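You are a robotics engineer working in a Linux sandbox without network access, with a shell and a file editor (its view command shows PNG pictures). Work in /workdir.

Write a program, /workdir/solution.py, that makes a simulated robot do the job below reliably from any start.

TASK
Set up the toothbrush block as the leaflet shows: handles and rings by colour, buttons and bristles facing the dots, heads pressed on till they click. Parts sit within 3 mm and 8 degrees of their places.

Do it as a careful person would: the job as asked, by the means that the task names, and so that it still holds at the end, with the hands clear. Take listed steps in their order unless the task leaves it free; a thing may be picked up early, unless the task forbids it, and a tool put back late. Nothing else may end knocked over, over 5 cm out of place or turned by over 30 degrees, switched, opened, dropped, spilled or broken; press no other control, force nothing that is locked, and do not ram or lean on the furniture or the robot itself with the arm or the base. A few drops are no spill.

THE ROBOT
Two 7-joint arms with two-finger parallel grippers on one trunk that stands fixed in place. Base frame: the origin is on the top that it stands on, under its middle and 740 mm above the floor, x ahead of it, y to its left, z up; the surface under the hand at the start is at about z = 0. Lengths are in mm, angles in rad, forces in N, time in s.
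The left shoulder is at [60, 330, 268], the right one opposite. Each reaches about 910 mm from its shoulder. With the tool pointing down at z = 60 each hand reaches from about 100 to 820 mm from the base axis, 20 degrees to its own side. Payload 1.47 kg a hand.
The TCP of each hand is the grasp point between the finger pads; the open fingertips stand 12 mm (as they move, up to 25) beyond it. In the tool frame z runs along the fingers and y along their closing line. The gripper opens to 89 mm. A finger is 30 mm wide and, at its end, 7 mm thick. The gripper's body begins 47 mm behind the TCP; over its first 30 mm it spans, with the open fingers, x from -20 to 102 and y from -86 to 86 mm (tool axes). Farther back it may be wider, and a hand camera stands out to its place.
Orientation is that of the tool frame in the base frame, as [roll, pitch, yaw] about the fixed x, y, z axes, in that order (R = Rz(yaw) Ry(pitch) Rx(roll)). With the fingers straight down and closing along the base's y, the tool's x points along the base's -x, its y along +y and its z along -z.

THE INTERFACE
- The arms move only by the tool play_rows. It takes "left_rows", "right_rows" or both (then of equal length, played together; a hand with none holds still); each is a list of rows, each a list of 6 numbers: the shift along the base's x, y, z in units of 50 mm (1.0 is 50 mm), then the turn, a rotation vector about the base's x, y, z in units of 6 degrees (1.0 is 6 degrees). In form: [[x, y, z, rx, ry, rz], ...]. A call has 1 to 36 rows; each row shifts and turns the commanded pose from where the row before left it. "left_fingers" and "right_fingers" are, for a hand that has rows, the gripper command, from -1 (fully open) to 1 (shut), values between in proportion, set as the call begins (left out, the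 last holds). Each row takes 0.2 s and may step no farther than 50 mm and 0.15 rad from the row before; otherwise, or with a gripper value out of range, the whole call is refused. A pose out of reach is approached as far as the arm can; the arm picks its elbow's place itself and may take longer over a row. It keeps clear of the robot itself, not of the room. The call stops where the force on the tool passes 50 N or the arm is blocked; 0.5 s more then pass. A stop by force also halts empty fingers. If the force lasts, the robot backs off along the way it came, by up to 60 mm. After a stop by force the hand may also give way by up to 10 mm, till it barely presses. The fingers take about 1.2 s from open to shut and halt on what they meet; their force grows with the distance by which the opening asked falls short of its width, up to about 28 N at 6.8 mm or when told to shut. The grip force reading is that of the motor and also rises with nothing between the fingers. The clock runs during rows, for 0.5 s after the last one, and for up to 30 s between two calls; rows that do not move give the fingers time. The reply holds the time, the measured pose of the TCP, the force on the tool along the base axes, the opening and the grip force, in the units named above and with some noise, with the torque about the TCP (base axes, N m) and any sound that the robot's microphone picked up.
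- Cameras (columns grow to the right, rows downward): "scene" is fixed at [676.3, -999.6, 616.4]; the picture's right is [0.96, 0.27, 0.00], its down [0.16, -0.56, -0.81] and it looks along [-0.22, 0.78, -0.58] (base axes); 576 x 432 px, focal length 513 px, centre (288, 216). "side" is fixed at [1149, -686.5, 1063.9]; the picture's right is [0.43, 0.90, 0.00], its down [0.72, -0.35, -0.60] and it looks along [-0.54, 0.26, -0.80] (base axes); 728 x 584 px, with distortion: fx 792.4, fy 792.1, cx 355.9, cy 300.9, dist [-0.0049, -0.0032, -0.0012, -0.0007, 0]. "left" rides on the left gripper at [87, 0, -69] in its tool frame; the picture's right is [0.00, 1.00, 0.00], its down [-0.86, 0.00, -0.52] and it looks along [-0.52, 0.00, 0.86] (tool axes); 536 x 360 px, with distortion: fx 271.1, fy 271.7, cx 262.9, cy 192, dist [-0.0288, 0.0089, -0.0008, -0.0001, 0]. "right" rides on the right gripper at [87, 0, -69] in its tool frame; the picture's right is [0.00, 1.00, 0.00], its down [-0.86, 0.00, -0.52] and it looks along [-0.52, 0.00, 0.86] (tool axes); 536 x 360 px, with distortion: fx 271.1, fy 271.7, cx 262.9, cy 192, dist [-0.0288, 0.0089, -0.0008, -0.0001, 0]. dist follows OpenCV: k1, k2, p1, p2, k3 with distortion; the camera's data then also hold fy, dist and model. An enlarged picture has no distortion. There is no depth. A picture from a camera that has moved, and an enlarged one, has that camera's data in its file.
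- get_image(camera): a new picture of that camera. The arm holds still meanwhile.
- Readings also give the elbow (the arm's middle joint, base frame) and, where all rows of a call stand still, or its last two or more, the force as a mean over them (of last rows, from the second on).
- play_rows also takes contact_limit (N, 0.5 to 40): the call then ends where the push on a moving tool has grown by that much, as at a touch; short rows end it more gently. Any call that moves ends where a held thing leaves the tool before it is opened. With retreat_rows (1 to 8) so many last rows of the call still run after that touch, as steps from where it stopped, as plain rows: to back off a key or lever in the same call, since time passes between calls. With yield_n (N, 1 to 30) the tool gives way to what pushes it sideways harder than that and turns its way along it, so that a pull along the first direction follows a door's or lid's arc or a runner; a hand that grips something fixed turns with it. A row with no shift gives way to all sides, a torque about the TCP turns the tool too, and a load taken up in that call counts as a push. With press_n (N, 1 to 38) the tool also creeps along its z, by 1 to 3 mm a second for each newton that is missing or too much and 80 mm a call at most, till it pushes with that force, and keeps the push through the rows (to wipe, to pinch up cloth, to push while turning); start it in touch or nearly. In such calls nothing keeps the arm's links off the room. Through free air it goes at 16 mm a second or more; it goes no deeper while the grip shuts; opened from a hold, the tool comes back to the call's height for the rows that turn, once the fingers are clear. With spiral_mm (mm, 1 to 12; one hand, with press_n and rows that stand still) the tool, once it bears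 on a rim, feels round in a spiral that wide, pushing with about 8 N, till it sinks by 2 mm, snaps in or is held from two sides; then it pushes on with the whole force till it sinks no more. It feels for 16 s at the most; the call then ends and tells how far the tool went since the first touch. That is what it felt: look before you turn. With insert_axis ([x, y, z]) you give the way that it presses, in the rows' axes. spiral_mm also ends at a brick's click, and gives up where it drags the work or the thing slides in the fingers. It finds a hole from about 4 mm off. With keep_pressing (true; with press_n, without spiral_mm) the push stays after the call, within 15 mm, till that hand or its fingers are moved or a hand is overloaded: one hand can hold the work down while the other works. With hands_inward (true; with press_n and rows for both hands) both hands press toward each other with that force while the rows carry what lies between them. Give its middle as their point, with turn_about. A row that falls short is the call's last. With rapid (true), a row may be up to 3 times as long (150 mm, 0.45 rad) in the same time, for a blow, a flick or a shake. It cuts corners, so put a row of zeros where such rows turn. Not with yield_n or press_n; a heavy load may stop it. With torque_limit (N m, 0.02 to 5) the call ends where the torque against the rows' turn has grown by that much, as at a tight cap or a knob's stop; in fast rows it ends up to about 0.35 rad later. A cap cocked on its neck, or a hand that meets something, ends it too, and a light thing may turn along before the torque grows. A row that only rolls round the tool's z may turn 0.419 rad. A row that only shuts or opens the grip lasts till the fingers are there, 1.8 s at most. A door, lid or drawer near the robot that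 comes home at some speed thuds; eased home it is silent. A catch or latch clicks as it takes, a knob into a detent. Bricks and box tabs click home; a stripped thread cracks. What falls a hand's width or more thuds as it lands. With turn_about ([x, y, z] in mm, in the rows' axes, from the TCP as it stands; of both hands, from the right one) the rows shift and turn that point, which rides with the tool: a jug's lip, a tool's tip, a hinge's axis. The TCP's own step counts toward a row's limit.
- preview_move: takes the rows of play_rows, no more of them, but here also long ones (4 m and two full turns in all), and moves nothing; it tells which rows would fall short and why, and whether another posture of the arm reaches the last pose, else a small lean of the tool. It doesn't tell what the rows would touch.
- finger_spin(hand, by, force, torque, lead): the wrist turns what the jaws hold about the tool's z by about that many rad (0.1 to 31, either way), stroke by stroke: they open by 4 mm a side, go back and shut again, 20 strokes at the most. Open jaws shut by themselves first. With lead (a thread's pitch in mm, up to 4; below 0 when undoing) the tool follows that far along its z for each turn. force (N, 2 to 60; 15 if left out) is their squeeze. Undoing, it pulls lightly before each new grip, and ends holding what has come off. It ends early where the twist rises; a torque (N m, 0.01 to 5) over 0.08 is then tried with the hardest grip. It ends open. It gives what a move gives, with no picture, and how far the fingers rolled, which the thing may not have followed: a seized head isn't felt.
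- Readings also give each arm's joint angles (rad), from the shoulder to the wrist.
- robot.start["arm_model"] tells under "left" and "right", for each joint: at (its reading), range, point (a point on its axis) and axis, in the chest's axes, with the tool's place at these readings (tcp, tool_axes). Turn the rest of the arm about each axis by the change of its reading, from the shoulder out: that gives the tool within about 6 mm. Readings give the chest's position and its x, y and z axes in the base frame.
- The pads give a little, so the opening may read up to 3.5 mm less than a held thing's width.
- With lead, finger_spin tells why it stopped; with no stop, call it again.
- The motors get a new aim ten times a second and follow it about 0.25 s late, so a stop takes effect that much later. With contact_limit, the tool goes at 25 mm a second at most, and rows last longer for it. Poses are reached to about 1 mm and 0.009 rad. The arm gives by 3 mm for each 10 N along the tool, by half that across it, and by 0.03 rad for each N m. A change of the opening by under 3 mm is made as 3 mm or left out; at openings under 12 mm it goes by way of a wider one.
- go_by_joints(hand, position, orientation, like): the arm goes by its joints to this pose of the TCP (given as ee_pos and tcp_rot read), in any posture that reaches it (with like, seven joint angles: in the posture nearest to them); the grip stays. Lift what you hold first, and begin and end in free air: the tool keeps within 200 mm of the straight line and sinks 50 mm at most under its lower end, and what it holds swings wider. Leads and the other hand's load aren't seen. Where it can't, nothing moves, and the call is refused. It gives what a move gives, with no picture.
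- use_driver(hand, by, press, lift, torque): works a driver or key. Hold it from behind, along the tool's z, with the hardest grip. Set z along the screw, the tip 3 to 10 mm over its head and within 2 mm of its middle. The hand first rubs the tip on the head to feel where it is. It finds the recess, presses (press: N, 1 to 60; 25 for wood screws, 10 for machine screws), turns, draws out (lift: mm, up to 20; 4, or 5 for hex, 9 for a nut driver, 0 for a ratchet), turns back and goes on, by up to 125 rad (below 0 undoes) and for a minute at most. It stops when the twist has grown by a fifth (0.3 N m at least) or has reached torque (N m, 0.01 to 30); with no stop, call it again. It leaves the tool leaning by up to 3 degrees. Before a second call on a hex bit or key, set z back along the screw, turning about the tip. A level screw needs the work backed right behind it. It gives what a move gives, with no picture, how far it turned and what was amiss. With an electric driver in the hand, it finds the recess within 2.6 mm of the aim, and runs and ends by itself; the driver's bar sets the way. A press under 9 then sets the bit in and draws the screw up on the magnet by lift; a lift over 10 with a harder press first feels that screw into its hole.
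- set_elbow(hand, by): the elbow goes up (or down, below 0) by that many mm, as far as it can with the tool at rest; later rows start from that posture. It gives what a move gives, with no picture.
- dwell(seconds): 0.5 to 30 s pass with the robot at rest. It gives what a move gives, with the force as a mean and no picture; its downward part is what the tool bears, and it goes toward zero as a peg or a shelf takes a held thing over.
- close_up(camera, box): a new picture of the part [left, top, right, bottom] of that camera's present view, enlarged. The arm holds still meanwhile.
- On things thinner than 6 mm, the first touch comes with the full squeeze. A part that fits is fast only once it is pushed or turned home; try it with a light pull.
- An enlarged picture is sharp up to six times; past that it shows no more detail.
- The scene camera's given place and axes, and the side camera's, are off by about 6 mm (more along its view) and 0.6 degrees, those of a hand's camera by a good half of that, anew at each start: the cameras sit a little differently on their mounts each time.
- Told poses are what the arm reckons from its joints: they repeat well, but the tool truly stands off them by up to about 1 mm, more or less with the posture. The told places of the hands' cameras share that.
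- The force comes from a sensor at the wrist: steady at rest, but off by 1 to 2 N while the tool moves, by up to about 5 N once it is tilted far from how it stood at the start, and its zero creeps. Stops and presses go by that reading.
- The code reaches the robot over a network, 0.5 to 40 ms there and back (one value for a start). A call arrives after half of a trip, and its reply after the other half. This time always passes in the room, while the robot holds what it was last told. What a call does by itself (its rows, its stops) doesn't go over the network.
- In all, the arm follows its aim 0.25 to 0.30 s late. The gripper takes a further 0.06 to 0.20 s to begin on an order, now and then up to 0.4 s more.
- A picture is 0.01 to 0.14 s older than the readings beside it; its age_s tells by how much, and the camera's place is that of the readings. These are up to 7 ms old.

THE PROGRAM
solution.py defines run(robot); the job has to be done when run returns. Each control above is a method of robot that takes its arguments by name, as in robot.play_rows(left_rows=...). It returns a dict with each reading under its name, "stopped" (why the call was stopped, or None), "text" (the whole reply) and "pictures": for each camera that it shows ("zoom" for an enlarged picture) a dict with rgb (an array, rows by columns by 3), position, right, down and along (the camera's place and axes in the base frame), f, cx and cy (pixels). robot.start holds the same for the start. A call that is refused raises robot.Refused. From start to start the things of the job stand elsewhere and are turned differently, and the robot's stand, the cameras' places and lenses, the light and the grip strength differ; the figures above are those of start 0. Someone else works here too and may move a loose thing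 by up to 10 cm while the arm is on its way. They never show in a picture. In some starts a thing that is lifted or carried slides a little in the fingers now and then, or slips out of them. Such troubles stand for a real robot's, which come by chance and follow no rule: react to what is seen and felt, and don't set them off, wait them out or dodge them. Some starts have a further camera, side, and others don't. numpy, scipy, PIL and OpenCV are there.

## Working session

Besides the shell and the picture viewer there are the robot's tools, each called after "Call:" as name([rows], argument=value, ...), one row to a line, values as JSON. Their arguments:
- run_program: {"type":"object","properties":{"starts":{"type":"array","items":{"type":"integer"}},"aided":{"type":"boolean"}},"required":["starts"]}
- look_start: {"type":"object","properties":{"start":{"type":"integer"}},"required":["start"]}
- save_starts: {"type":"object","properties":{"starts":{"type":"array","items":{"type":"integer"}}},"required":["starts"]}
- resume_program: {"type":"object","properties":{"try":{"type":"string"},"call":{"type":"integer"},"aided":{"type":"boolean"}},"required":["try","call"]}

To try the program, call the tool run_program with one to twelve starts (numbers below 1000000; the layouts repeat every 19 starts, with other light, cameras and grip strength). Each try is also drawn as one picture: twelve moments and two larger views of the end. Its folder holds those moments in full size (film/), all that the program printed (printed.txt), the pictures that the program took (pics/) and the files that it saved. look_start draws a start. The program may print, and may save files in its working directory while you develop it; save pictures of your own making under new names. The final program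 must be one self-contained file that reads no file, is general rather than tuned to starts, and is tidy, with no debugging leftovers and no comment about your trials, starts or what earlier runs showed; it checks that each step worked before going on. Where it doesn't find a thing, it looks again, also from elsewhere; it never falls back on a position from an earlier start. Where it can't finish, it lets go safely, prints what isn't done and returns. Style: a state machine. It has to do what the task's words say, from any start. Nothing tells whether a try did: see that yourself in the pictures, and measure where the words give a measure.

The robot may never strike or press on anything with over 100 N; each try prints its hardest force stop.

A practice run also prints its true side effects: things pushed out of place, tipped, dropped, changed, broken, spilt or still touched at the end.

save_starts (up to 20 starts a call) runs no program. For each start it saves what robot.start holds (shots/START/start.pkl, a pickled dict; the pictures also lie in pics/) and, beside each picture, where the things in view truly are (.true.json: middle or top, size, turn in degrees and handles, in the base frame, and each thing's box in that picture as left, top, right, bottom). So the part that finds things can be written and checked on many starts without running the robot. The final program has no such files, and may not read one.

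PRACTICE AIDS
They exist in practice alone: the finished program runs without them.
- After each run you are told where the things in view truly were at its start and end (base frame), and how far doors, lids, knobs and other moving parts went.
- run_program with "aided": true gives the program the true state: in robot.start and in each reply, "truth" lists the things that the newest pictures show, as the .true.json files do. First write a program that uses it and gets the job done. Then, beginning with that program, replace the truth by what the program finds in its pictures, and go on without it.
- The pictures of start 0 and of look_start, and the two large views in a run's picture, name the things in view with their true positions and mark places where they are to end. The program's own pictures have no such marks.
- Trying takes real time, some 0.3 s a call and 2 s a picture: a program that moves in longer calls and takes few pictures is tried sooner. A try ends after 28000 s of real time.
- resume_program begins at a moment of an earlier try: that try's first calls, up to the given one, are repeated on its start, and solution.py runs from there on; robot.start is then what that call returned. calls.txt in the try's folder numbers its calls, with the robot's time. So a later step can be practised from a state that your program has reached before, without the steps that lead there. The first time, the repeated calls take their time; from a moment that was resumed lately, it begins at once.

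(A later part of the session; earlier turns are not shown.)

Call:
resume_program(try="017_start7", call=161)

```text
start 7: the program ran to its end; ended at 338 s after 7 calls; force stops 0; side effects: ts ring2 is still touched; picture: runs/021_start7/film.png
truly, at the start (base frame, mm): toothbrush block middle [306.0, 354.0, 15.0], turned 163.0 degrees; teal toothbrush handle middle [458.0, 477.0, 79.0], turned -99.0 degrees; teal marker ring middle [110.0, 61.0, 13.0], turned -131.0 degrees; brush cover middle [20.0, 189.0, 18.0], turned -1.0 degrees; pink toothbrush handle middle [500.0, 430.0, 79.0], turned -141.0 degrees; pink marker ring middle [42.0, 69.0, 9.0], turned -9.0 degrees; brush cover middle [314.0, -2.0, 18.0], turned 70.0 degrees; rinsing beaker middle [166.0, 241.0, 43.0], turned 147.0 degrees; mint toothpaste tube middle [360.0, 531.0, 65.0], turned 128.0 degrees; brush head middle [180.0, 167.0, 44.0], turned -165.0 degrees; brush head middle [144.0, 131.0, 44.0], turned -100.0 degrees; leaflet middle [594.0, 185.0, 133.0], turned -144.0 degrees
truly, at the end (base frame, mm): toothbrush block middle [306.0, 354.0, 15.0], turned 163.0 degrees; teal toothbrush handle middle [400.0, 325.0, 86.0], turned 167.0 degrees; teal marker ring middle [400.0, 326.0, 142.0], turned -155.0 degrees; brush cover middle [20.0, 189.0, 18.0], turned -1.0 degrees; pink toothbrush handle middle [340.0, 344.0, 86.0], turned 162.0 degrees; pink marker ring middle [39.0, 71.0, 8.0], turned -18.0 degrees; brush cover middle [314.0, -2.0, 18.0], turned 70.0 degrees; rinsing beaker middle [166.0, 241.0, 43.0], turned 147.0 degrees; mint toothpaste tube middle [360.0, 531.0, 65.0], turned 128.0 degrees; brush head middle [180.0, 167.0, 44.0], turned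 -165.0 degrees; brush head middle [144.0, 131.0, 44.0], turned -100.0 degrees
down [31.6 78.6 57.4] [ 2.    -0.342  0.178  3.079 -1.318  0.735  2.548] 45 [-0.2, 0.3, 0.1] 
shut down [31.5 78.3 47.6] [ 1.983 -0.274  0.188  3.061 -1.382  0.73   2.623] 45 [-0.5, 0.0, 0.4] 
aside [33.5 83.7 47.8] [ 1.99  -0.298  0.194  3.081 -1.368  0.728  2.62 ] 45 [-0.5, 0.2, 0.2] 
down [33.9 83.8 37.1] [ 1.972 -0.222  0.201  3.061 -1.44   0.73   2.704] 45 [-0.2, 0.1, 0.3] 
lean [33.9 83.2 37.5] [ 1.887 -0.321  0.061  3.082 -1.396  0.543  2.443] 35 [-0.4, 0.2, 0.1] 
down [34.5 83.9 34.1] [ 1.878 -0.297  0.068  3.077 -1.431  0.539  2.482] 35 [-0.3, 0.7, 1.4]  (left hand): the force on the tool changed by as much as was asked; the commanded pose now lies on the row's line, as far along as the tool got
```

```bash
cd /workdir && wc -l src/*.py && cat build.sh && cat src/a_head.py src/b_shapes.py
```

```text
  160 src/a_head.py
  267 src/b_shapes.py
  351 src/c_vision.py
  238 src/d_motion.py
  208 src/e_eyes.py
  166 src/f_plan.py
  332 src/g_job.py
 1722 total
cd /workdir; cat src/[a-y]_*.py $1 > solution.py; python3 -c "import solution"
"""Sets up the toothbrush block: handles, rings, heads, covers, tube and beaker, in that order.

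Lengths are in mm, angles in rad, poses are 4 x 4 matrices in the base frame.  A part's own frame
has its origin in the middle of its foot, z along its axis and -y toward its button or bristles.
"""
import enum
import functools
import itertools
import time
from dataclasses import dataclass, replace

import cv2
import numpy as np
from scipy.linalg import block_diag
from scipy.optimize import least_squares
from scipy.sparse.csgraph import dijkstra
from scipy.spatial.transform import Rotation

HANDS = ("left", "right")
DEG = np.pi / 180
UP = np.array([0.0, 0.0, 1.0])


class Setback(Exception):
    """A step did not work and has to be taken up afresh."""


class Lost(Setback):
    """A thing is not where it was thought to be."""

    def __init__(self, thing):
        super().__init__(f"the {thing.name} is not where it was expected")
        self.thing = thing


# --------------------------------------------------------------------------- poses

def frame(shift=(0, 0, 0), turn=(0, 0, 0)):
    pose = np.eye(4)
    pose[:3, :3] = cv2.Rodrigues(np.array(turn, float))[0]
    pose[:3, 3] = shift
    return pose


def upright(x, y, z=0.0, yaw=0.0):
    return frame((x, y, z), (0, 0, yaw))


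def inverse(pose):
    return np.linalg.inv(pose)


def apply(pose, points):
    return np.asarray(points, float) @ pose[:3, :3].T + pose[:3, 3]


def shifted(pose, by):
    moved = np.array(pose)
    moved[..., :3, 3] += by
    return moved


def raised(pose, by):
    return shifted(pose, by * UP)


def spun(pose, by):
    return pose @ frame(turn=by * UP)


def turn_between(start, end):
    """The rotation vector, in base axes, that turns one pose's axes into the other's."""
    return Rotation.from_matrix(end[..., :3, :3] @ np.swapaxes(start[..., :3, :3], -1, -2)).as_rotvec()


def yaw_of(pose):
    return np.arctan2(pose[1, 0] - pose[0, 1], pose[0, 0] + pose[1, 1])


def azimuth_of(vectors):
    return np.arctan2(vectors[..., 1], vectors[..., 0])


def tilt_of(pose):
    return np.arccos(np.clip(pose[2, 2], -1, 1))


def wrapped(angle, period=2 * np.pi):
    return (angle + period / 2) % period - period / 2


def length(vectors):
    return np.linalg.norm(vectors, axis=-1)


def unit(vectors):
    return vectors / np.maximum(length(vectors), 1e-9)[..., None]


def tool_down(azimuth, lean=0.0):
    """Fingers down with the camera toward the azimuth; a lean above 0 raises the camera's side."""
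    return frame(turn=(0, 0, azimuth)) @ frame(turn=(np.pi, 0, 0)) @ frame(turn=(0, lean, 0))


# --------------------------------------------------------------------------- kinematics

class Chain:
    """One arm's kinematics, for many postures at once."""

    def __init__(self, model, chest):
        self.zero = np.array(model["at"])
        self.low, self.high = np.array(model["range"]).T
        self.points = apply(chest, model["point"])
        self.axes = unit(np.array(model["axis"]) @ chest[:3, :3].T)
        self.cross = np.array([np.cross(np.eye(3), axis) for axis in self.axes])
        tool = frame(model["tcp"], Rotation.from_matrix(np.array(model["tool_axes"]).T).as_rotvec())
        self.tool = chest @ tool
        self.shoulder = self.points[1]

    def forward(self, joints):
        """Tool poses, joint places and joint axes for postures (n, 7)."""
        angles = np.atleast_2d(joints) - self.zero
        link = np.tile(np.eye(4), (len(angles), 1, 1))
        step = link.copy()
        points, axes = [], []
        for point, axis, cross, angle in zip(self.points, self.axes, self.cross, angles.T[:, :, None, None]):
            points.append(link[:, :3, :3] @ point + link[:, :3, 3])
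            axes.append(link[:, :3, :3] @ axis)
            step[:, :3, :3] = np.eye(3) + np.sin(angle) * cross + (1 - np.cos(angle)) * (cross @ cross)
            step[:, :3, 3] = point - step[:, :3, :3] @ point
            link = link @ step
        return link @ self.tool, np.stack(points, 1), np.stack(axes, 1)

    def elbow_up(self, poses):
        """Rough postures with the elbow up, to start the solver from."""
        way = poses[:, :3, 3] - 247 * poses[:, :3, 2] - self.shoulder
        joints = np.tile([0.0, 0.0, 0.0, 1.9, 0.0, np.pi - 1.9, 0.0], (len(poses), 1))
        joints[:, 0] = np.arctan2(way[:, 1], way[:, 0]) * np.sign(self.axes[0, 2])
        tools, _, axes = self.forward(joints)
        joints[:, 6] = np.sum(turn_between(tools, poses) * axes[:, 6], axis=1)
        return joints

    def solve(self, poses, seed=None):
        """Postures for tool poses (n, 4, 4), and which of them are sound and clear of the joints' ends."""
        joints = self.elbow_up(poses) if seed is None else np.array(np.broadcast_to(seed, (len(poses), 7)))
        free = [0, 1, 3, 4, 5, 6]
        unsolved = np.arange(len(poses))
        for _ in range(25):
            tools, points, axes = self.forward(joints[unsolved])
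            miss = np.hstack([(poses[unsolved, :3, 3] - tools[:, :3, 3]) / 300, turn_between(tools, poses[unsolved])])
            slope = np.concatenate([np.cross(axes, tools[:, None, :3, 3] - points) / 300, axes], 2)[:, free]
            step = np.linalg.solve(slope @ slope.transpose(0, 2, 1) + 1e-3 * np.eye(6), slope @ miss[..., None])[..., 0]
            joints[unsolved[:, None], free] += step / np.maximum(1, 2.5 * np.abs(step).max(1))[:, None]
            unsolved = unsolved[length(miss) > 2e-3]
            if not len(unsolved):
                break
        joints[:, ::2] = wrapped(joints[:, ::2])
        sound = np.all((joints > self.low + 0.1) & (joints < self.high - 0.1), axis=1)
        sound[unsolved] = False
        return joints, sound


# --------------------------------------------------------------------------- shapes

@dataclass
class Solid:
    """A box, or a cylinder about its own z, swollen by a pad."""
    pose: np.ndarray
    half: tuple
    round: bool = False
    pad: float = 0.0

    def at(self, pose):
        return Solid(pose @ self.pose, self.half, self.round, self.pad)

    def local(self, points):
        return (points - self.pose[:3, 3]) @ self.pose[:3, :3]

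    def distance(self, points):
        x, y, z = np.moveaxis(np.abs(self.local(points)), -1, 0)
        if self.round:
            x, y = np.hypot(x, y), np.zeros_like(y)
        over = np.array([x - self.half[0], y - self.half[1], z - self.half[2]])
        return np.sqrt((np.maximum(over, 0) ** 2).sum(0)) + np.minimum(over.max(0), 0) - self.pad

    def hides(self, eyes, points):
        """Whether the sight lines from eyes to points pass through the solid's box."""
        start, end = self.local(eyes), self.local(points)
        half = (np.array(self.half) + 0.8 * self.pad) * ((0.85, 0.85, 1) if self.round else 1)
        first, second = (-half - start) / (end - start + 1e-9), (half - start) / (end - start + 1e-9)
        return np.maximum(np.minimum(first, second).max(-1), 0) < np.minimum(np.maximum(first, second).min(-1), 0.995)


def box(xs, ys, zs):
    spans = np.array([xs, ys, zs], float)
    return Solid(frame(spans.mean(1)), tuple(np.abs(spans[:, 1] - spans[:, 0]) / 2))


def post(radius, low, high, x=0.0, y=0.0):
    return Solid(frame((x, y, (low + high) / 2)), (radius, radius, (high - low) / 2), True)


def circle(radius, z, count, x=0.0, y=0.0):
    angles = (np.arange(count) + 0.5) * 2 * np.pi / count
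    return np.column_stack([x + radius * np.cos(angles), y + radius * np.sin(angles), np.full(count, z)])


def polygon(corners, z, step):
    corners = np.array([(x, y, z) for x, y in corners], float)
    return np.vstack([np.linspace(a, b, round(length(b - a) / step), endpoint=False)
                      for a, b in zip(corners, np.roll(corners, -1, 0))])


def rectangle(xs, ys, z, step):
    return polygon([(xs[0], ys[0]), (xs[1], ys[0]), (xs[1], ys[1]), (xs[0], ys[1])], z, step)


class Patch:
    """A flat patch on a thing's face, given by its border counterclockwise.

    An edge is four vectors: its middle, its way, and the normals of the two faces that meet in it.
    The paint names what sets the inside off from its surroundings in a picture.
    """

    def __init__(self, paint, border, pose=np.eye(4)):
        start, end, normal = apply(pose, border), apply(pose, np.roll(border, -1, 0)), pose[:3, 2]
        outward = 0.01 * unit(np.cross(end - start, normal))
        self.paint = paint
        self.edges = np.stack([(start + end) / 2, end - start, outward + normal, outward - normal], 1)


class Body:
    """A stack of round or oval sections (z, radius in x[, radius in y]) about the z of a pose."""

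    def __init__(self, paint, sections, pose=np.eye(4), sides=40, bore=0.0):
        self.paint, self.to_own, self.bore = paint, inverse(pose), bore
        self.sections = rows = np.array([(row[1], row[-1], row[0]) for row in sections], float)
        ends = rows[[0, -1]] * (0.01, 0.01, 1)
        between = [np.linspace(a, b, 1 + int(length(b - a) / 2.5), endpoint=False) for a, b in zip(rows, rows[1:])]
        net = apply(pose, np.vstack([ends[:1], *between, rows[-1:], ends[1:]])[:, None] * circle(1, 1, sides))
        after = np.roll(net, -1, 1)
        faces = unit(np.cross(after[1:] - net[:-1], net[1:] - after[:-1]))
        around = np.stack([(net + after)[1:-1] / 2, (after - net)[1:-1], faces[:-1], faces[1:]], 2)
        along = np.stack([(net[1:] + net[:-1]) / 2, net[1:] - net[:-1], faces, np.roll(faces, 1, 1)], 2)[1:-1]
        self.edges = np.vstack([around.reshape(-1, 4, 3), along.reshape(-1, 4, 3)])

    def encloses(self, points):
        x, y, z = np.moveaxis(apply(self.to_own, points), -1, 0)
        a, b = (np.maximum(np.interp(z, self.sections[:, 2], self.sections[:, i], 0, 0) - 0.1, 1e-6) for i in (0, 1))
        return ((x / a) ** 2 + (y / b) ** 2 < 1) & (np.hypot(x, y) >= self.bore)


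@dataclass
class Hold:
    """A way to take a part: a point of its axis lies between the pads."""
    height: float       # of that point
    width: float        # of the part there
    depth: float        # from the fingertips to that point
    offset: float = 0   # of that point along the tool's x
    side: float = None  # the one azimuth, with its opposite, that the tool's x may have

    def grips(self, azimuths, lean):
        """Tool poses in the part's frame."""
        back = frame((-self.offset, 0, self.depth - fingertips(self.width)))
        return np.array([raised(tool_down(azimuth, lean), self.height) @ back for azimuth in azimuths])


@dataclass(eq=False)
class Kind:
    """A sort of thing: its shape, its looks, and where the fingers take it."""
    solids: list
    pieces: list
    mark: tuple = ()        # a paint, and a point that always shows it
    grain: float = 4.0      # the step of a search for it
    period: float = 0.0     # the turn about its axis after which it looks the same; 0 for any
    holds: tuple = ()       # the best one first
    lead: float = 0.0       # the way it goes down into or over its seat

    def __post_init__(self):
        self.edges = np.vstack([piece.edges for piece in self.pieces])
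        self.owners = np.repeat(np.arange(len(self.pieces)), [len(piece.edges) for piece in self.pieces])
        self.flat = np.array([isinstance(piece, Patch) for piece in self.pieces])[self.owners]
        self.sharp = np.sum(self.edges[:, 2] * self.edges[:, 3], 1) < 0.8
        self.height = self.edges[:, 0, 2].max()
        self.radius = length(self.edges[:, 0, :2]).max()
        diagonals = np.array(list(itertools.product((-1, 1), repeat=3)))
        self.corners = self.edges[(self.edges[:, 0] @ diagonals.T).argmax(0), 0]

    def showing(self, eye):
        """The edges that show from an eye in the thing's frame, and which of them bound its outline."""
        facing = np.einsum("ij,ikj->ki", unit(eye - self.edges[:, 0]), self.edges[:, 2:])
        bounding = np.where(self.flat, facing[0] > 0.2, facing[0] * facing[1] < 0)
        chosen = np.flatnonzero(bounding | self.sharp & (facing.min(0) > 0.1))
        middles = self.edges[chosen, :1]
        rays = middles + np.geomspace(0.6, 160, 40)[:, None] * unit(eye - middles)
        for piece in self.pieces:
            if isinstance(piece, Body):
                clear = ~piece.encloses(rays).any(1)
                chosen, rays = chosen[clear], rays[clear]
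        return chosen, bounding[chosen]

    def balls(self):
        """Spheres (x, y, z, radius) that fill the thing roughly."""
        rows = []
        for solid in self.solids:
            radius, reach = solid.half[0], max(solid.half[2] - solid.half[0], 0)
            heights = np.linspace(-reach, reach, 2 + int(reach / 5))
            rows += [(*(solid.pose[:3, 3] + z * UP), radius) for z in heights]
        return np.array(rows)


HOLES = {"teal": (-98, 14.2), "pink": (-36, 14.2), "tube": (22, 15.7), "beaker": (88, 28.0)}    # x and radius
BLOCK_TOP, HOLE_FLOOR, RACK_TOP = 30.0, 7.0, 10.0
FRONT = frame(turn=(np.pi / 2, 0, 0))                           # z toward a part's front
SHEET = frame((0, -96, 3), (62 * DEG, 0, 0))                    # the leaflet's face, y up the page
FULL_TURN = 2 * np.pi

BLOCK = Kind([box((-128, 128), (-42, 42), (0, BLOCK_TOP))],
             [Patch("grey", rectangle((-128, 128), (-42, 42), BLOCK_TOP, 6)),
              *(Patch("dark", circle(radius, BLOCK_TOP, 36, x)) for x, radius in HOLES.values()),
              *(Patch(colour, circle(6, BLOCK_TOP, 24, HOLES[colour][0], -28)) for colour in ("teal", "pink"))],
             mark=("grey", (-7, 0, BLOCK_TOP)), grain=6, period=FULL_TURN)
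RACK = Kind([box((-25, 175), (-25, 25), (0, RACK_TOP))] + [post(5, 0, 26, x) for x in (0, 50, 100, 150)],
            [Patch("light", rectangle((-25, 175), (-25, 25), RACK_TOP, 4))], period=FULL_TURN)
LEAFLET = Kind([box((-220, 220), (-8, 305), (-130, 8)).at(SHEET)],
               [Patch("cool", rectangle((-210, 210), (0, 299), 0, 25), SHEET),
                Patch("dark", rectangle((8, 191), (16, 77), 0, 5), SHEET),
                Patch("light", circle(19, 0, 20, 162, 46), SHEET),
                Patch("dark", polygon([(-195, 219), (-118, 202), (-106, 220), (-180, 236)], 0, 6), SHEET)],
               mark=("grey", apply(SHEET, (52, 62, 0))), grain=8, period=FULL_TURN)
HANDLE = Kind([post(13.5, 0, 132), post(4, 132, 158)],
              [Body("own", [(0, 12.2), (1.6, 13.5), (50, 13.55), (80, 13.4), (100, 13.1), (118, 12.2), (132, 10.4)]),
               Body("plain", [(132, 4.55), (137.5, 4.55)], sides=12),
               Body("plain", [(137.5, 2.2), (156, 2.2), (158, 1.2)], sides=10),
               Body("plain", [(13.15, 4.95), (14.1, 4.55)], raised(FRONT, 88), 24)],
              mark=("own", (0, 0, 115)), period=FULL_TURN, lead=23,
              holds=[Hold(100, 26.5, 10), Hold(108, 26, 10), Hold(85, 27, 8, 6), Hold(85, 27, 8, -6)])
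RING = Kind([post(10, 0, 6)],
            [Body("own", [(0, 9.3), (0.7, 10), (5.3, 10), (6, 9.3)], bore=6.2),
             Patch("dark", circle(4.9, 5.2, 24)), Patch("dark", circle(4.9, 0.8, 24)[::-1])],
            mark=("own", (7, 0, 6)), grain=2.5, lead=26,
            holds=[Hold(3, 20, 5), Hold(3, 20, 1.7), *(Hold(4.3, 20, 1.7, offset) for offset in (10, -10, 6, -6, 12, -12))])
HEAD = Kind([post(7.5, 0, 55), post(9, 55, 69, y=-3)],
            [Body("cool", [(0, 7.3), (12, 7.4), (41, 3.5), (56, 3.0)], sides=32),
             Body("cool", [(-2.6, 6.5), (2.6, 6.5)], raised(FRONT, 62.2), 28),
             *(Body(paint, [(2.6, 1.4), (9.6, 1.4)], spun(raised(FRONT, 62.2), i * np.pi / 4) @ frame((4.25, 0, 0)), 6)
               for i, paint in enumerate(["cool", "blue"] * 4))],
            mark=("cool", (0, 0, 62)), grain=3, period=FULL_TURN,
            holds=[Hold(9, 15, 5), Hold(20, 14, 3.5, 10), Hold(20, 14, 3.5, -10), Hold(35, 12, 5)], lead=7)
COVER = Kind([post(13.5, 0, 36)], [Body("cool", [(0, 13.25), (33.5, 13.25), (36, 11)])],
             mark=("blue", (0, 0, 30)), holds=[Hold(22, 27, 9), Hold(22, 27, 8, 6), Hold(22, 27, 8, -6)], lead=34)
TUBE = Kind([post(15, 0, 40), box((-19.5, 19.5), (-13, 13), (40, 85)), box((-23, 23), (-7, 7), (85, 130))],
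            [Body("green", [(0, 14.8), (25, 15), (36, 15.5, 13.4)]), Body("cool", [(36, 15.5, 13.4), (108, 21.5, 3.6)]),
             Body("green", [(108, 21.5, 3.6), (130, 23, 0.6)])],
            mark=("green", (0, 0, 122)), period=np.pi, lead=23,
            holds=[Hold(100, 12, 10, side=0), Hold(118, 7, 10, side=0),
                   Hold(62, 36, 6, 8, np.pi / 2), Hold(62, 36, 6, -8, np.pi / 2)])
BEAKER = Kind([post(29.5, 0, 85)],
              [Body("light", [(0, 26.5), (85, 29.6)], sides=48), Patch("dark", circle(27.1, 85, 72))],
              mark=("dark", (0, 0, 85)), grain=3, holds=[Hold(78, 59, 12), Hold(62, 58, 12), Hold(40, 56, 10)], lead=23)


@dataclass(eq=False)
class Thing:
    name: str
    kind: Kind
    colour: str = ""
    base: "Thing" = None        # what it goes in or on
    seat: np.ndarray = None     # its place in the frame of that
    pose: np.ndarray = None     # None while it is not known
    last_seen: np.ndarray = None
    maybe_seated: bool = False  # of one that is lost: its seat is the first place to look at
    done: bool = False
    clicked: bool = False
    attempts: int = 0

    def solids(self):
        return [] if self.pose is None else [solid.at(self.pose) for solid in self.kind.solids]

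    def paint(self, name):
        return PAINTS.index(self.colour if name == "own" else name)

    def lowest(self, pose):
        return apply(pose, self.kind.edges[::3, 0])[:, 2].min()

    def goal(self):
        return self.base.pose @ self.seat

    def corners(self):
        return apply(self.pose, self.kind.corners)

    def middle(self):
        return apply(self.pose, UP * self.kind.height / 2)


# --------------------------------------------------------------------------- the robot's own shape

FULL_OPENING, PALM = 89.0, 46.5
LENS = frame((86.73, 0.3, -69), (0, -0.5443, 0)) @ frame(turn=(0, 0, np.pi / 2))     # a hand's camera in its tool frame
POLE = [post(51, 0, 42), post(46, 42, 80), box((-120, 78), (-28, 28), (79, 102)), post(22, 100, 120, -85),
        post(20, 0, 900).at(frame((0, 0, 95), (0, -0.2, 0)))]
BODY_BALLS = np.array(
    [(x, y, -59, 12.5) for x in (-10, 4, 18) for y in range(-40, 41, 16)]
    + [(3, y, -85, 32) for y in (-22, 0, 22)] + [(0, y, -118, 37) for y in (-17, 17)]
    + [(-43, y, z, 17) for y in (-8, 8) for z in (-93, -109)]
    + [(93, 0, -83, 23), (50, 0, -115, 12), (65, 0, -105, 12), (78, 0, -95, 12)]
    + [(0, 0, z, 52) for z in (-170, -215, -255)])


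def fingertips(opening):
    """How far the fingertips stand beyond the TCP."""
    return np.sqrt(55 ** 2 - (opening / 2 - 9) ** 2) - 30


def finger_balls(opening):
    y, z = opening / 2, fingertips(opening)
    one = np.array([(x, y + 3.5, z - back, 3.5) for x in (-12.5, -6, 0, 6, 12.5) for back in (3.5, 9)]
                   + [(x, y + 7, z - back, 7) for x in (-9, 0, 9) for back in (17, 27, 37)]
                   + [(x, y + 11.5, z - 47, 8.5) for x in (-7, 7)]
                   + [(0, y + 20, z - 55, 11), (0, y + 28, z - 62, 11), (0, y + 41, z - 72, 12)])
    return np.vstack([one, one * (1, -1, 1, 1)])


def finger_solids(opening):
    y, z = opening / 2, fingertips(opening)
    spans = (((0, 7.5), (z - 10, z + 0.5)), ((0, 15), (z - 41, z - 10)), ((3, 50), (z - 75, z - 41)))
    return [box((-16.5, 16.5), side * (y + np.array(ys)), zs) for side in (-1, 1) for ys, zs in spans]
```

```bash
cd /workdir && cat src/d_motion.py
```

```text
# --------------------------------------------------------------------------- moving the arms

CRUISE = 180.0      # fingers and loads pass over loose things at this height


class Arm:
    """One arm: its readings, and the calls that move it."""

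    def __init__(self, robot, name):
        self.robot, self.name = robot, name
        chest = frame(robot.start["chest position"])
        chest[:3, :3] = np.array(robot.start["chest axes"]).T
        self.chain = Chain(robot.start["arm_model"][name], chest)
        self.mount = np.eye(4)      # the camera's true pose in its told one
        self.calibrated = False
        self.load = None            # the thing in the fingers
        self.load_pose = None       # its pose in the tool frame
        self.read(robot.start)
        self.rest = self.joints     # the posture in which it waits for the other arm

    def read(self, reply):
        self.reply = reply
        turn = Rotation.from_euler("xyz", reply[self.name + "_tcp_rot"]).as_rotvec()
        self.pose = frame(reply[self.name + "_ee_pos"], turn)
        self.joints = np.array(reply[self.name + "_joint angles"])
        self.opening = reply[self.name + "_grip_width"]
        if self.load and self.opening < 1:
            raise Lost(self.unload())

    def unload(self):
        part, self.load = self.load, None
        part.pose = self.pose @ self.load_pose
        return part

    def heard(self, sound):
        return sound in self.reply.get("heard", "")

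    def play(self, rows, **options):
        """Plays rows of shifts and turns; tells whether the call was stopped."""
        rows = np.array(rows, float) / np.repeat([50, 6 * DEG], 3)
        self.read(self.robot.play_rows(**{self.name + "_rows": rows.tolist()}, **options))
        return self.reply["stopped"] is not None

    def shift(self, by, turn=(0, 0, 0), step=20.0, **options):
        count = int(np.clip(np.ceil(max(length(by) / step, length(turn) / 0.08)), 1, 36))
        return self.play([np.hstack([by, turn]) / count] * count, **options)

    def move(self, goal, **options):
        """Goes straight to a pose.  A turn too small for the arm to make is left out."""
        turn = turn_between(self.pose, goal)
        return self.shift(goal[:3, 3] - self.pose[:3, 3], turn * (length(turn) > 0.011), **options)

    def glide(self, goal, **options):
        if self.move(goal, **options) or length(goal[:3, 3] - self.pose[:3, 3]) > 4:
            raise Setback(f"the {self.name} hand did not get to its goal ({self.reply['stopped']})")

    def home_in(self, point, goal, within):
        """Nudges the tool till a point of its frame lies at the goal."""
        for _ in range(5):
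            miss = goal - apply(self.pose, point)
            if length(miss) < within:
                break
            self.shift(miss * (1.0 if length(miss) > 1.5 else 0.7))

    def fingers(self, opening):
        order = float(np.clip(1 - 2 * opening / FULL_OPENING, -1, 1))
        self.play([np.zeros(6)], **{self.name + "_fingers": order})

    def swing(self, joints):
        """Goes by the joints, in legs so short that the tool stays near a straight line."""
        legs = int(np.ceil(max(np.abs(joints - self.joints)[:6].max(), 0.01) / 0.9))
        for posture in np.linspace(self.joints, joints, legs + 1)[1:]:
            pose = self.chain.forward(posture)[0][0]
            self.read(self.robot.go_by_joints(
                hand=self.name, position=pose[:3, 3].tolist(), like=posture.tolist(),
                orientation=Rotation.from_matrix(pose[:3, :3]).as_euler("xyz").tolist()))
            if self.reply["stopped"]:
                raise Setback(f"the {self.name} arm was stopped on its way ({self.reply['stopped']})")

    def folded(self, bearing, wrist=0.0):
        """The posture with the hand drawn in, at that angle of the first joint."""
        azimuth = bearing * np.sign(self.chain.axes[0, 2])
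        place = self.chain.shoulder * (1, 1, 0) + (230 * np.cos(azimuth), 230 * np.sin(azimuth), 540)
        joints = self.chain.solve(shifted(tool_down(azimuth), place)[None])[0][0]
        joints[6] = wrist
        return joints

    def postures(self, poses, seed=None):
        """Postures for poses, and which are usable: not stretched, the camera off the forearm."""
        joints, sound = self.chain.solve(poses, seed)
        return joints, sound & (joints[:, 3] > 0.68) & (joints[:, 5] < 2.35) & (np.abs(joints[:, 4]) < 2.2)

    def link_balls(self, joints):
        """Spheres (n, m, 4) round upper arm, forearm and wrist."""
        points = self.chain.forward(joints)[1]
        shoulder, elbow, wrist = points[:, 1], points[:, 3], points[:, 4]
        middles = [(shoulder + elbow) / 2, elbow] + [elbow + part * (wrist - elbow) for part in (0.25, 0.5, 0.75, 1)]
        radii = np.broadcast_to(np.array([100.0, 100, 90, 80, 75, 75])[:, None], (len(points), 6, 1))
        return np.concatenate([np.stack(middles, 1), radii], 2)

    def column(self):
        return post(68, 0, 330, *self.chain.shoulder[:2])

    def solids(self, joints):
        """The whole arm in a posture, as the other arm has to keep off it."""
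        tool = self.chain.forward(joints)[0][0]
        hand = [box((-58, 45), (-90, 90), (-290, 26)), box((45, 115), (-18, 18), (-130, -62))]
        return ([self.column(), post(118, 150, 345, *self.chain.shoulder[:2])] + [solid.at(tool) for solid in hand]
                + [Solid(frame(ball[:3]), (0, 0, 0), pad=ball[3]) for ball in self.link_balls(joints)[0]])


def carried(poses, balls):
    """Spheres (m, 4) of a moving frame, at each of its poses (n, 4, 4)."""
    middles = balls[:, :3] @ np.swapaxes(poses[:, :3, :3], 1, 2) + poses[:, None, :3, 3]
    return np.concatenate([middles, np.broadcast_to(balls[:, 3:], (*middles.shape[:2], 1))], 2)


def gaps(balls, solids):
    """The least gap between each set of spheres (n, m, 4) and the solids, up to 50 mm."""
    least = np.full(len(balls), 50.0)
    middles = balls[..., :3].mean(1)
    reach = (length(balls[..., :3] - middles[:, None]) + balls[..., 3]).max(1, initial=0)
    for solid in solids:
        near = np.flatnonzero(solid.distance(middles) - reach < least)
        if len(near):
            least[near] = np.minimum(least[near], (solid.distance(balls[near, :, :3]) - balls[near, :, 3]).min(1))
    return least


class Room:
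    """Everything that an arm has to keep off, and the ways round it."""

    BEARINGS = circle(1, 0, 24)

    def __init__(self, arms, things):
        self.arms, self.things = arms, things
        self.limits = np.full(len(self.BEARINGS), np.inf)

    def other(self, arm):
        return self.arms[1 - self.arms.index(arm)]

    def fence(self, leaflet):
        """A wall may stand right behind the leaflet: the arms go no farther that way than it or their own sweep."""
        taken = np.vstack([apply(leaflet.pose, rectangle((-210, 210), (-96, 96), 0, 96))]
                          + [circle(235, 0, 24, *arm.chain.shoulder[:2]) for arm in self.arms])
        behind = self.BEARINGS @ leaflet.pose[:3, 1] > np.cos(25 * DEG)
        self.limits = np.where(behind, (taken @ self.BEARINGS.T).max(0), np.inf)

    def solids(self, arm, without=(), now=False):
        """What an arm has to keep off: now, or once the other arm has gone to rest."""
        other = self.other(arm)
        return (POLE + [arm.column()] + other.solids(other.joints if now else other.rest)
                + [solid for thing in self.things if thing not in without for solid in thing.solids()])

    def clearance(self, arm, joints, hand, solids):
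        """The least gap that the arm, with the spheres of its hand, keeps in each posture."""
        sets = carried(arm.chain.forward(joints)[0], hand), arm.link_balls(joints)
        ends = np.concatenate([sets[0][:, ::3], sets[1]], 1)
        to_wall = (self.limits - ends[..., :3] @ self.BEARINGS.T - ends[..., 3:]).min((1, 2), initial=50)
        apart = [solid for solid in solids if length((solid.pose[:3, 3] - arm.chain.shoulder)[:2]) > 1]
        return np.minimum(np.minimum(gaps(sets[0], solids), gaps(sets[1], apart)), to_wall + 15)

    def hand_balls(self, arm):
        balls = [BODY_BALLS, finger_balls(arm.opening)]
        if arm.load:
            balls.append(carried(arm.load_pose[None], arm.load.kind.balls())[0])
        return np.vstack(balls)

    def stations(self, arm, tools):
        """Postures for tool poses, and which of them the arm can take up with room to spare."""
        postures, usable = arm.postures(tools)
        usable[usable] = self.clearance(arm, postures[usable], self.hand_balls(arm), self.solids(arm, [arm.load])) > 22
        return postures, usable

    def route(self, arm, goal):
        """The shortest clear way to a posture, high over the loose things, as a list of postures; or None."""
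        hand, ends = self.hand_balls(arm), np.array([arm.joints, goal])
        solids = self.solids(arm, [arm.load], now=True) + [box((-2000, 2000), (-2000, 2000), (-100, CRUISE - 20))]
        detours = [up * UP + aside for up in (60, 140, 240) for aside in [np.zeros(3), *circle(100, 0, 6)]]
        stops = []
        for joints in np.linspace(*ends, 3):
            pose = arm.chain.forward(joints)[0][0]
            postures, usable = arm.postures(np.array([shifted(pose, detour) for detour in detours]), joints)
            stops += [*postures[usable], arm.folded(joints[0], joints[6]), arm.folded(joints[0])]
        stops = np.vstack([ends, np.array(stops)[self.clearance(arm, np.array(stops), hand, solids) > 18]])
        at_ends = self.clearance(arm, ends, hand, solids)

        @functools.cache
        def free(a, b):
            line = np.linspace(stops[a], stops[b], 3 + int(np.abs(stops[a] - stops[b]).max() / 0.04))
            allowed = np.minimum(18, (at_ends - 2 + 20 * np.abs(line[:, None] - ends)[..., :6].max(2)).min(1))
            return np.all(self.clearance(arm, line, hand, solids) > allowed)

        efforts = 0.3 + length(stops[:, None, :6] - stops[:, :6])
        while (onward := dijkstra(efforts.T, indices=1, return_predecessors=True)[1])[0] >= 0:
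            way = [0]
            while way[-1] != 1 and free(way[-1], onward[way[-1]]):
                way.append(onward[way[-1]])
            if way[-1] == 1:
                return stops[way[1:]]
            efforts[way[-1], onward[way[-1]]] = np.inf
        return None

    def follow(self, arm, goal):
        """Takes an arm to a posture; tells whether there was a way."""
        route = self.route(arm, goal) if np.abs(goal - arm.joints).max() > 0.02 else []
        try:
            for joints in [] if route is None else route:
                arm.swing(joints)
        except arm.robot.Refused:
            return False
        return route is not None

    def travel(self, arm, *goals):
        """Takes an arm to the first of the postures that it can get to, once the other has gone to rest."""
        other = self.other(arm)
        if np.abs(other.rest - other.joints).max() > 0.15 and not self.follow(other, other.rest):
            if not (self.follow(arm, arm.rest) and self.follow(other, other.rest)):
                raise Setback("the arms stand in each other's way")
        if not any(self.follow(arm, goal) for goal in goals):
            raise Setback(f"the {arm.name} arm finds no clear way")

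    def choose_rests(self):
        """Each arm is to wait folded, turned as far from the things as it can."""
        places = np.array([thing.pose[:3, 3] for thing in self.things
                           if thing.pose is not None and thing.kind is not LEAFLET] + [np.zeros(3)])
        for arm in self.arms:
            best = -np.inf
            for way in (-1, 1):
                bearings = np.arange(arm.joints[0], way * 2.4, way * 0.1)
                postures = np.array([arm.folded(bearing) for bearing in [arm.joints[0], *bearings]])
                clear = self.clearance(arm, postures, self.hand_balls(arm), self.solids(arm)) > 20
                for joints in postures[np.logical_and.accumulate(clear)]:
                    spare = length((arm.chain.forward(joints)[0][0, :3, 3] - places)[:, :2]).min()
                    if min(spare, 340) > best:
                        best, arm.rest = min(spare, 340), joints
```

```bash
cd /workdir && cat src/f_plan.py
```

```text
# --------------------------------------------------------------------------- planning grips

@dataclass
class Plan:
    cost: float
    arm: Arm
    hold: Hold
    grip: np.ndarray        # the tool's pose in the part's frame
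    over_part: np.ndarray   # the postures from which the hand goes straight down
    over_goal: np.ndarray
    base: Thing             # None where the part is only set down on the table, to be taken anew
    seat: np.ndarray        # the part's goal in the frame of that base

    @property
    def goal(self):
        return self.base.pose @ self.seat if self.base else self.seat

    @property
    def opening(self):
        return self.hold.width + FINGER_PLAY


FINGER_PLAY, LIFT_OFF = 9.0, 20.0
AZIMUTHS = np.arange(0, 360, 10) * DEG
ROLLS = np.arange(-40, 41, 10) * DEG
LEANS = np.array([0, 12, -12, 24, -24, 35, -35, 45, -45, 55, -55]) * DEG
MOST_LEAN = 58 * DEG


class Planner:
    """Chooses grips that leave room for the hand both where a part is and where it goes."""

    def __init__(self, room):
        self.room = room
        self.failed = []    # plans that did not work; like ones are put last

    def descents(self, arm, tools, opening, rise, floor, watched, without, beside=(), slant=0.0):
        """What it costs to go down to each tool pose, and the postures to start from.

        The fingers have to stay over the floor, and the camera should see the watched points.
        The fingers may enclose the solids named as beside them.  With a slant, the way comes
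        from the side to which the hand leans, and only its last part is straight down.
        """
        def on_the_way(poses, height):
            return shifted(poses, height * UP - slant * max(height - LIFT_OFF, 0) * unit(poses[:, :3, 2] * (1, 1, 0)))

        solids, fingers = self.room.solids(arm, without), finger_balls(opening)
        taller = [solid for solid in solids if solid.pose[2, 3] + np.abs(solid.pose[2, :3]) @ solid.half > floor + 1]
        tips, body = carried(tools, fingers), carried(tools, BODY_BALLS)
        spare = np.where((tips[..., 2] - tips[..., 3]).min(1) > floor + 0.9, 50.0, 0.0)
        spare = np.minimum.reduce([spare, (body[..., 2] - body[..., 3]).min(1), 10 * gaps(body, beside)])
        for height in np.cumsum([0, 6, 7, 8, 10, 12, 14, 16, 18, 20, 22, 24, 26]):
            if not (still := spare > 1).any():
                break
            poses = on_the_way(tools[still], min(height, rise))
            spare[still] = np.minimum.reduce([spare[still], gaps(carried(poses, fingers), taller),
                                              gaps(carried(poses, BODY_BALLS), taller) - 2])
        costs, postures, still = np.full(len(tools), np.inf), np.zeros((len(tools), 7)), spare > 1
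        if still.any():
            low, usable = arm.postures(tools[still])
            high = low
            for height in np.linspace(0, rise, 5):
                high, also = arm.postures(on_the_way(tools[still], height), high)
                usable &= also & (np.abs(high - low).max(1) < 0.9) & (self.room.clearance(arm, high, BODY_BALLS, taller) > 3)
            strain = 2 * np.maximum(np.abs(low[:, 6]) - 2.2, 0) + 2 * np.maximum(0.95 - high[:, 3], 0) + 0.05 * np.abs(low[:, 6])
            unseen = 1 - in_sight(raised(tools[still], 30), watched, taller, opening).mean(1)
            tried = sum(np.exp(-2 * length(high - posture) ** 2) for plan in self.failed if plan.arm is arm
                        for posture in (plan.over_part, plan.over_goal))
            costs[still] = np.where(usable, 10 / np.minimum(spare[still], 25) + strain + 2 * unseen + tried + 4 * np.abs(tools[still, 2, 1]), np.inf)
            postures[still] = high
        return costs, postures

    def stack(self, base):
        """The things on one toothbrush."""
        return [thing for thing in self.room.things if thing.base and thing.pose is not None
                and base.kind is not BLOCK and length((thing.pose - base.pose)[:2, 3]) < 8]

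    def picks(self, arm, part, most_lean=np.pi):
        """Ways to take a part, the plainest first: a cost, the hold, the grips' lean and azimuths, the descents."""
        tilt, floor = tilt_of(part.pose), part.lowest(part.pose)
        slants = [0.0, 0.6] if part.corners()[:, 2].max() < 40 else [0.0]
        if np.sin(tilt) < 0.14:
            fans = [(AZIMUTHS, np.pi * round(tilt / np.pi))]
        else:
            fans = [(azimuth_of(side * part.pose[2, :3]) + ROLLS, -side * tilt) for side in (1, -1)]
        choices = itertools.product(enumerate(part.kind.holds), LEANS, fans)
        choices = [(0.4 * rank + 1.5 * (abs(lean) + abs(lean + own)) + lean ** 2 + (lean + own) ** 2, hold, wrapped(lean + own), azimuths)
                   for (rank, hold), lean, (azimuths, own) in choices]
        for cost, hold, lean, azimuths in sorted(choices, key=lambda choice: choice[0]):
            if hold.side is not None:
                azimuths = azimuths[np.abs(wrapped(azimuths - hold.side, np.pi)) < 5.01 * DEG]
            for slant in slants if len(azimuths) and abs(lean) <= most_lean else ():
                costs, postures = self.descents(
                    arm, part.pose @ hold.grips(azimuths, lean), hold.width + FINGER_PLAY, max(CRUISE - floor, 45),
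                    floor, part.corners(), self.stack(part), part.solids(), slant)
                if np.isfinite(costs).any():
                    yield cost, hold, lean, azimuths, costs + 3 * slant, postures

    def to_seat(self, arm, part):
        """The best plan that takes a part straight to its place, or None."""
        seat, best = raised(part.seat, CLICK_TRAVEL * (part.kind is HEAD)), None
        goal = part.base.pose @ seat
        mouth = apply(goal, circle(part.kind.solids[0].half[0], part.kind.lead, 8))
        for cost, hold, lean, azimuths, pick_costs, over_part in self.picks(arm, part, MOST_LEAN):
            if best and best.cost < cost + 0.8:
                break
            others = azimuths[0] + AZIMUTHS
            costs, over_goal = self.descents(arm, goal @ hold.grips(others, lean), hold.width + FINGER_PLAY,
                                             max(CRUISE - goal[2, 3], part.kind.lead + 30), goal[2, 3], mouth,
                                             [part, *self.stack(part.base)])
            turns = others - azimuths[:, None]
            alike = np.abs(wrapped(turns, part.kind.period or 10 * DEG)) < DEG
            total = np.where(alike, cost + pick_costs[:, None] + costs, np.inf)
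            i, j = np.unravel_index(total.argmin(), total.shape)
            if total[i, j] < (best.cost if best else np.inf):
                best = Plan(total[i, j], arm, hold, hold.grips(azimuths, lean)[i], over_part[i], over_goal[j],
                            part.base, spun(seat, turns[i, j]))
        return best

    def to_table(self, arm, part, spots):
        """A plan that sets a part down at one of the spots, upright or so that it can be righted, or None."""
        picks = sorted(itertools.islice(self.picks(arm, part), 40), key=lambda pick: pick[0] + pick[4].min())
        tilts = np.array([0, 20, 40] if part.kind is RING else [0, 90] if tilt_of(part.pose) > 1 else [0]) * DEG
        useless = set()
        for tilt, (cost, hold, lean, azimuths, pick_costs, over_part), spot in itertools.product(tilts, picks, spots):
            if abs(abs(lean) - tilt) > MOST_LEAN:
                continue
            i = pick_costs.argmin()
            grip = hold.grips(azimuths, lean)[i]
            goals = np.array([tool_down(azimuth, lean - np.sign(lean) * tilt) for azimuth in AZIMUTHS]) @ inverse(grip)
            middles = goals[:, :3, 3] + goals[:, :3, 2] * part.kind.height / 2
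            goals = shifted(goals, (spot - middles) * (1, 1, 0) - UP * part.lowest(goals[0]))
            costs, over_goal = self.descents(arm, goals @ grip, hold.width + FINGER_PLAY, CRUISE, 0, spot[None], [part])
            for j in np.argsort(costs)[:np.isfinite(costs).sum()]:
                if (lie := (*spot, j // 3, lean > 0)) in useless:
                    continue
                if tilt < 1 or any(self.picks(arm, replace(part, pose=goals[j]), 40 * DEG)):
                    return Plan(cost + pick_costs[i] + costs[j] + 5, arm, hold, grip, over_part[i], over_goal[j],
                                None, goals[j])
                useless.add(lie)
        return None

    def free_spots(self, part, block, leaflet):
        """Clear places on the table to both sides of the block, in easy reach of the arm that is nearer to it."""
        arm = min(self.room.arms, key=lambda arm: length(block.middle() - arm.chain.shoulder))
        along = [(x, y, 0) for x in range(-330, 331, 30) for y in range(-120, 121, 30)]
        spots = apply(upright(*block.pose[:2, 3], 8, yaw_of(leaflet.pose)), along)
        room = np.min([solid.distance(spots) for solid in self.room.solids(arm, [part])], 0)
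        reach = length((spots - arm.chain.shoulder)[:, :2])
        worth = np.minimum(room, 95) - 0.1 * length(spots - part.middle()) - np.maximum(np.abs(reach - 420) - 150, 0)
        chosen = []
        for spot in spots[room > 40][np.argsort(-worth[room > 40])]:
            if all(length(spot - other) > 80 for other in chosen):
                chosen.append(spot)
        return chosen[:4]

    def to_press(self, arm, head):
        """The tool's pose with its palm on a head that is home, and the posture over it."""
        top = apply(head.goal(), UP * (HEAD.height - PALM))
        tools = np.array([shifted(tool_down(azimuth), top) for azimuth in AZIMUTHS])
        costs, postures = self.descents(arm, tools, PRESS_OPENING, 115, BLOCK_TOP, head.corners(), self.stack(head.base))
        if not np.isfinite(costs).any():
            raise Setback("there is no room to press the head on")
        return tools[costs.argmin()], postures[costs.argmin()]
```

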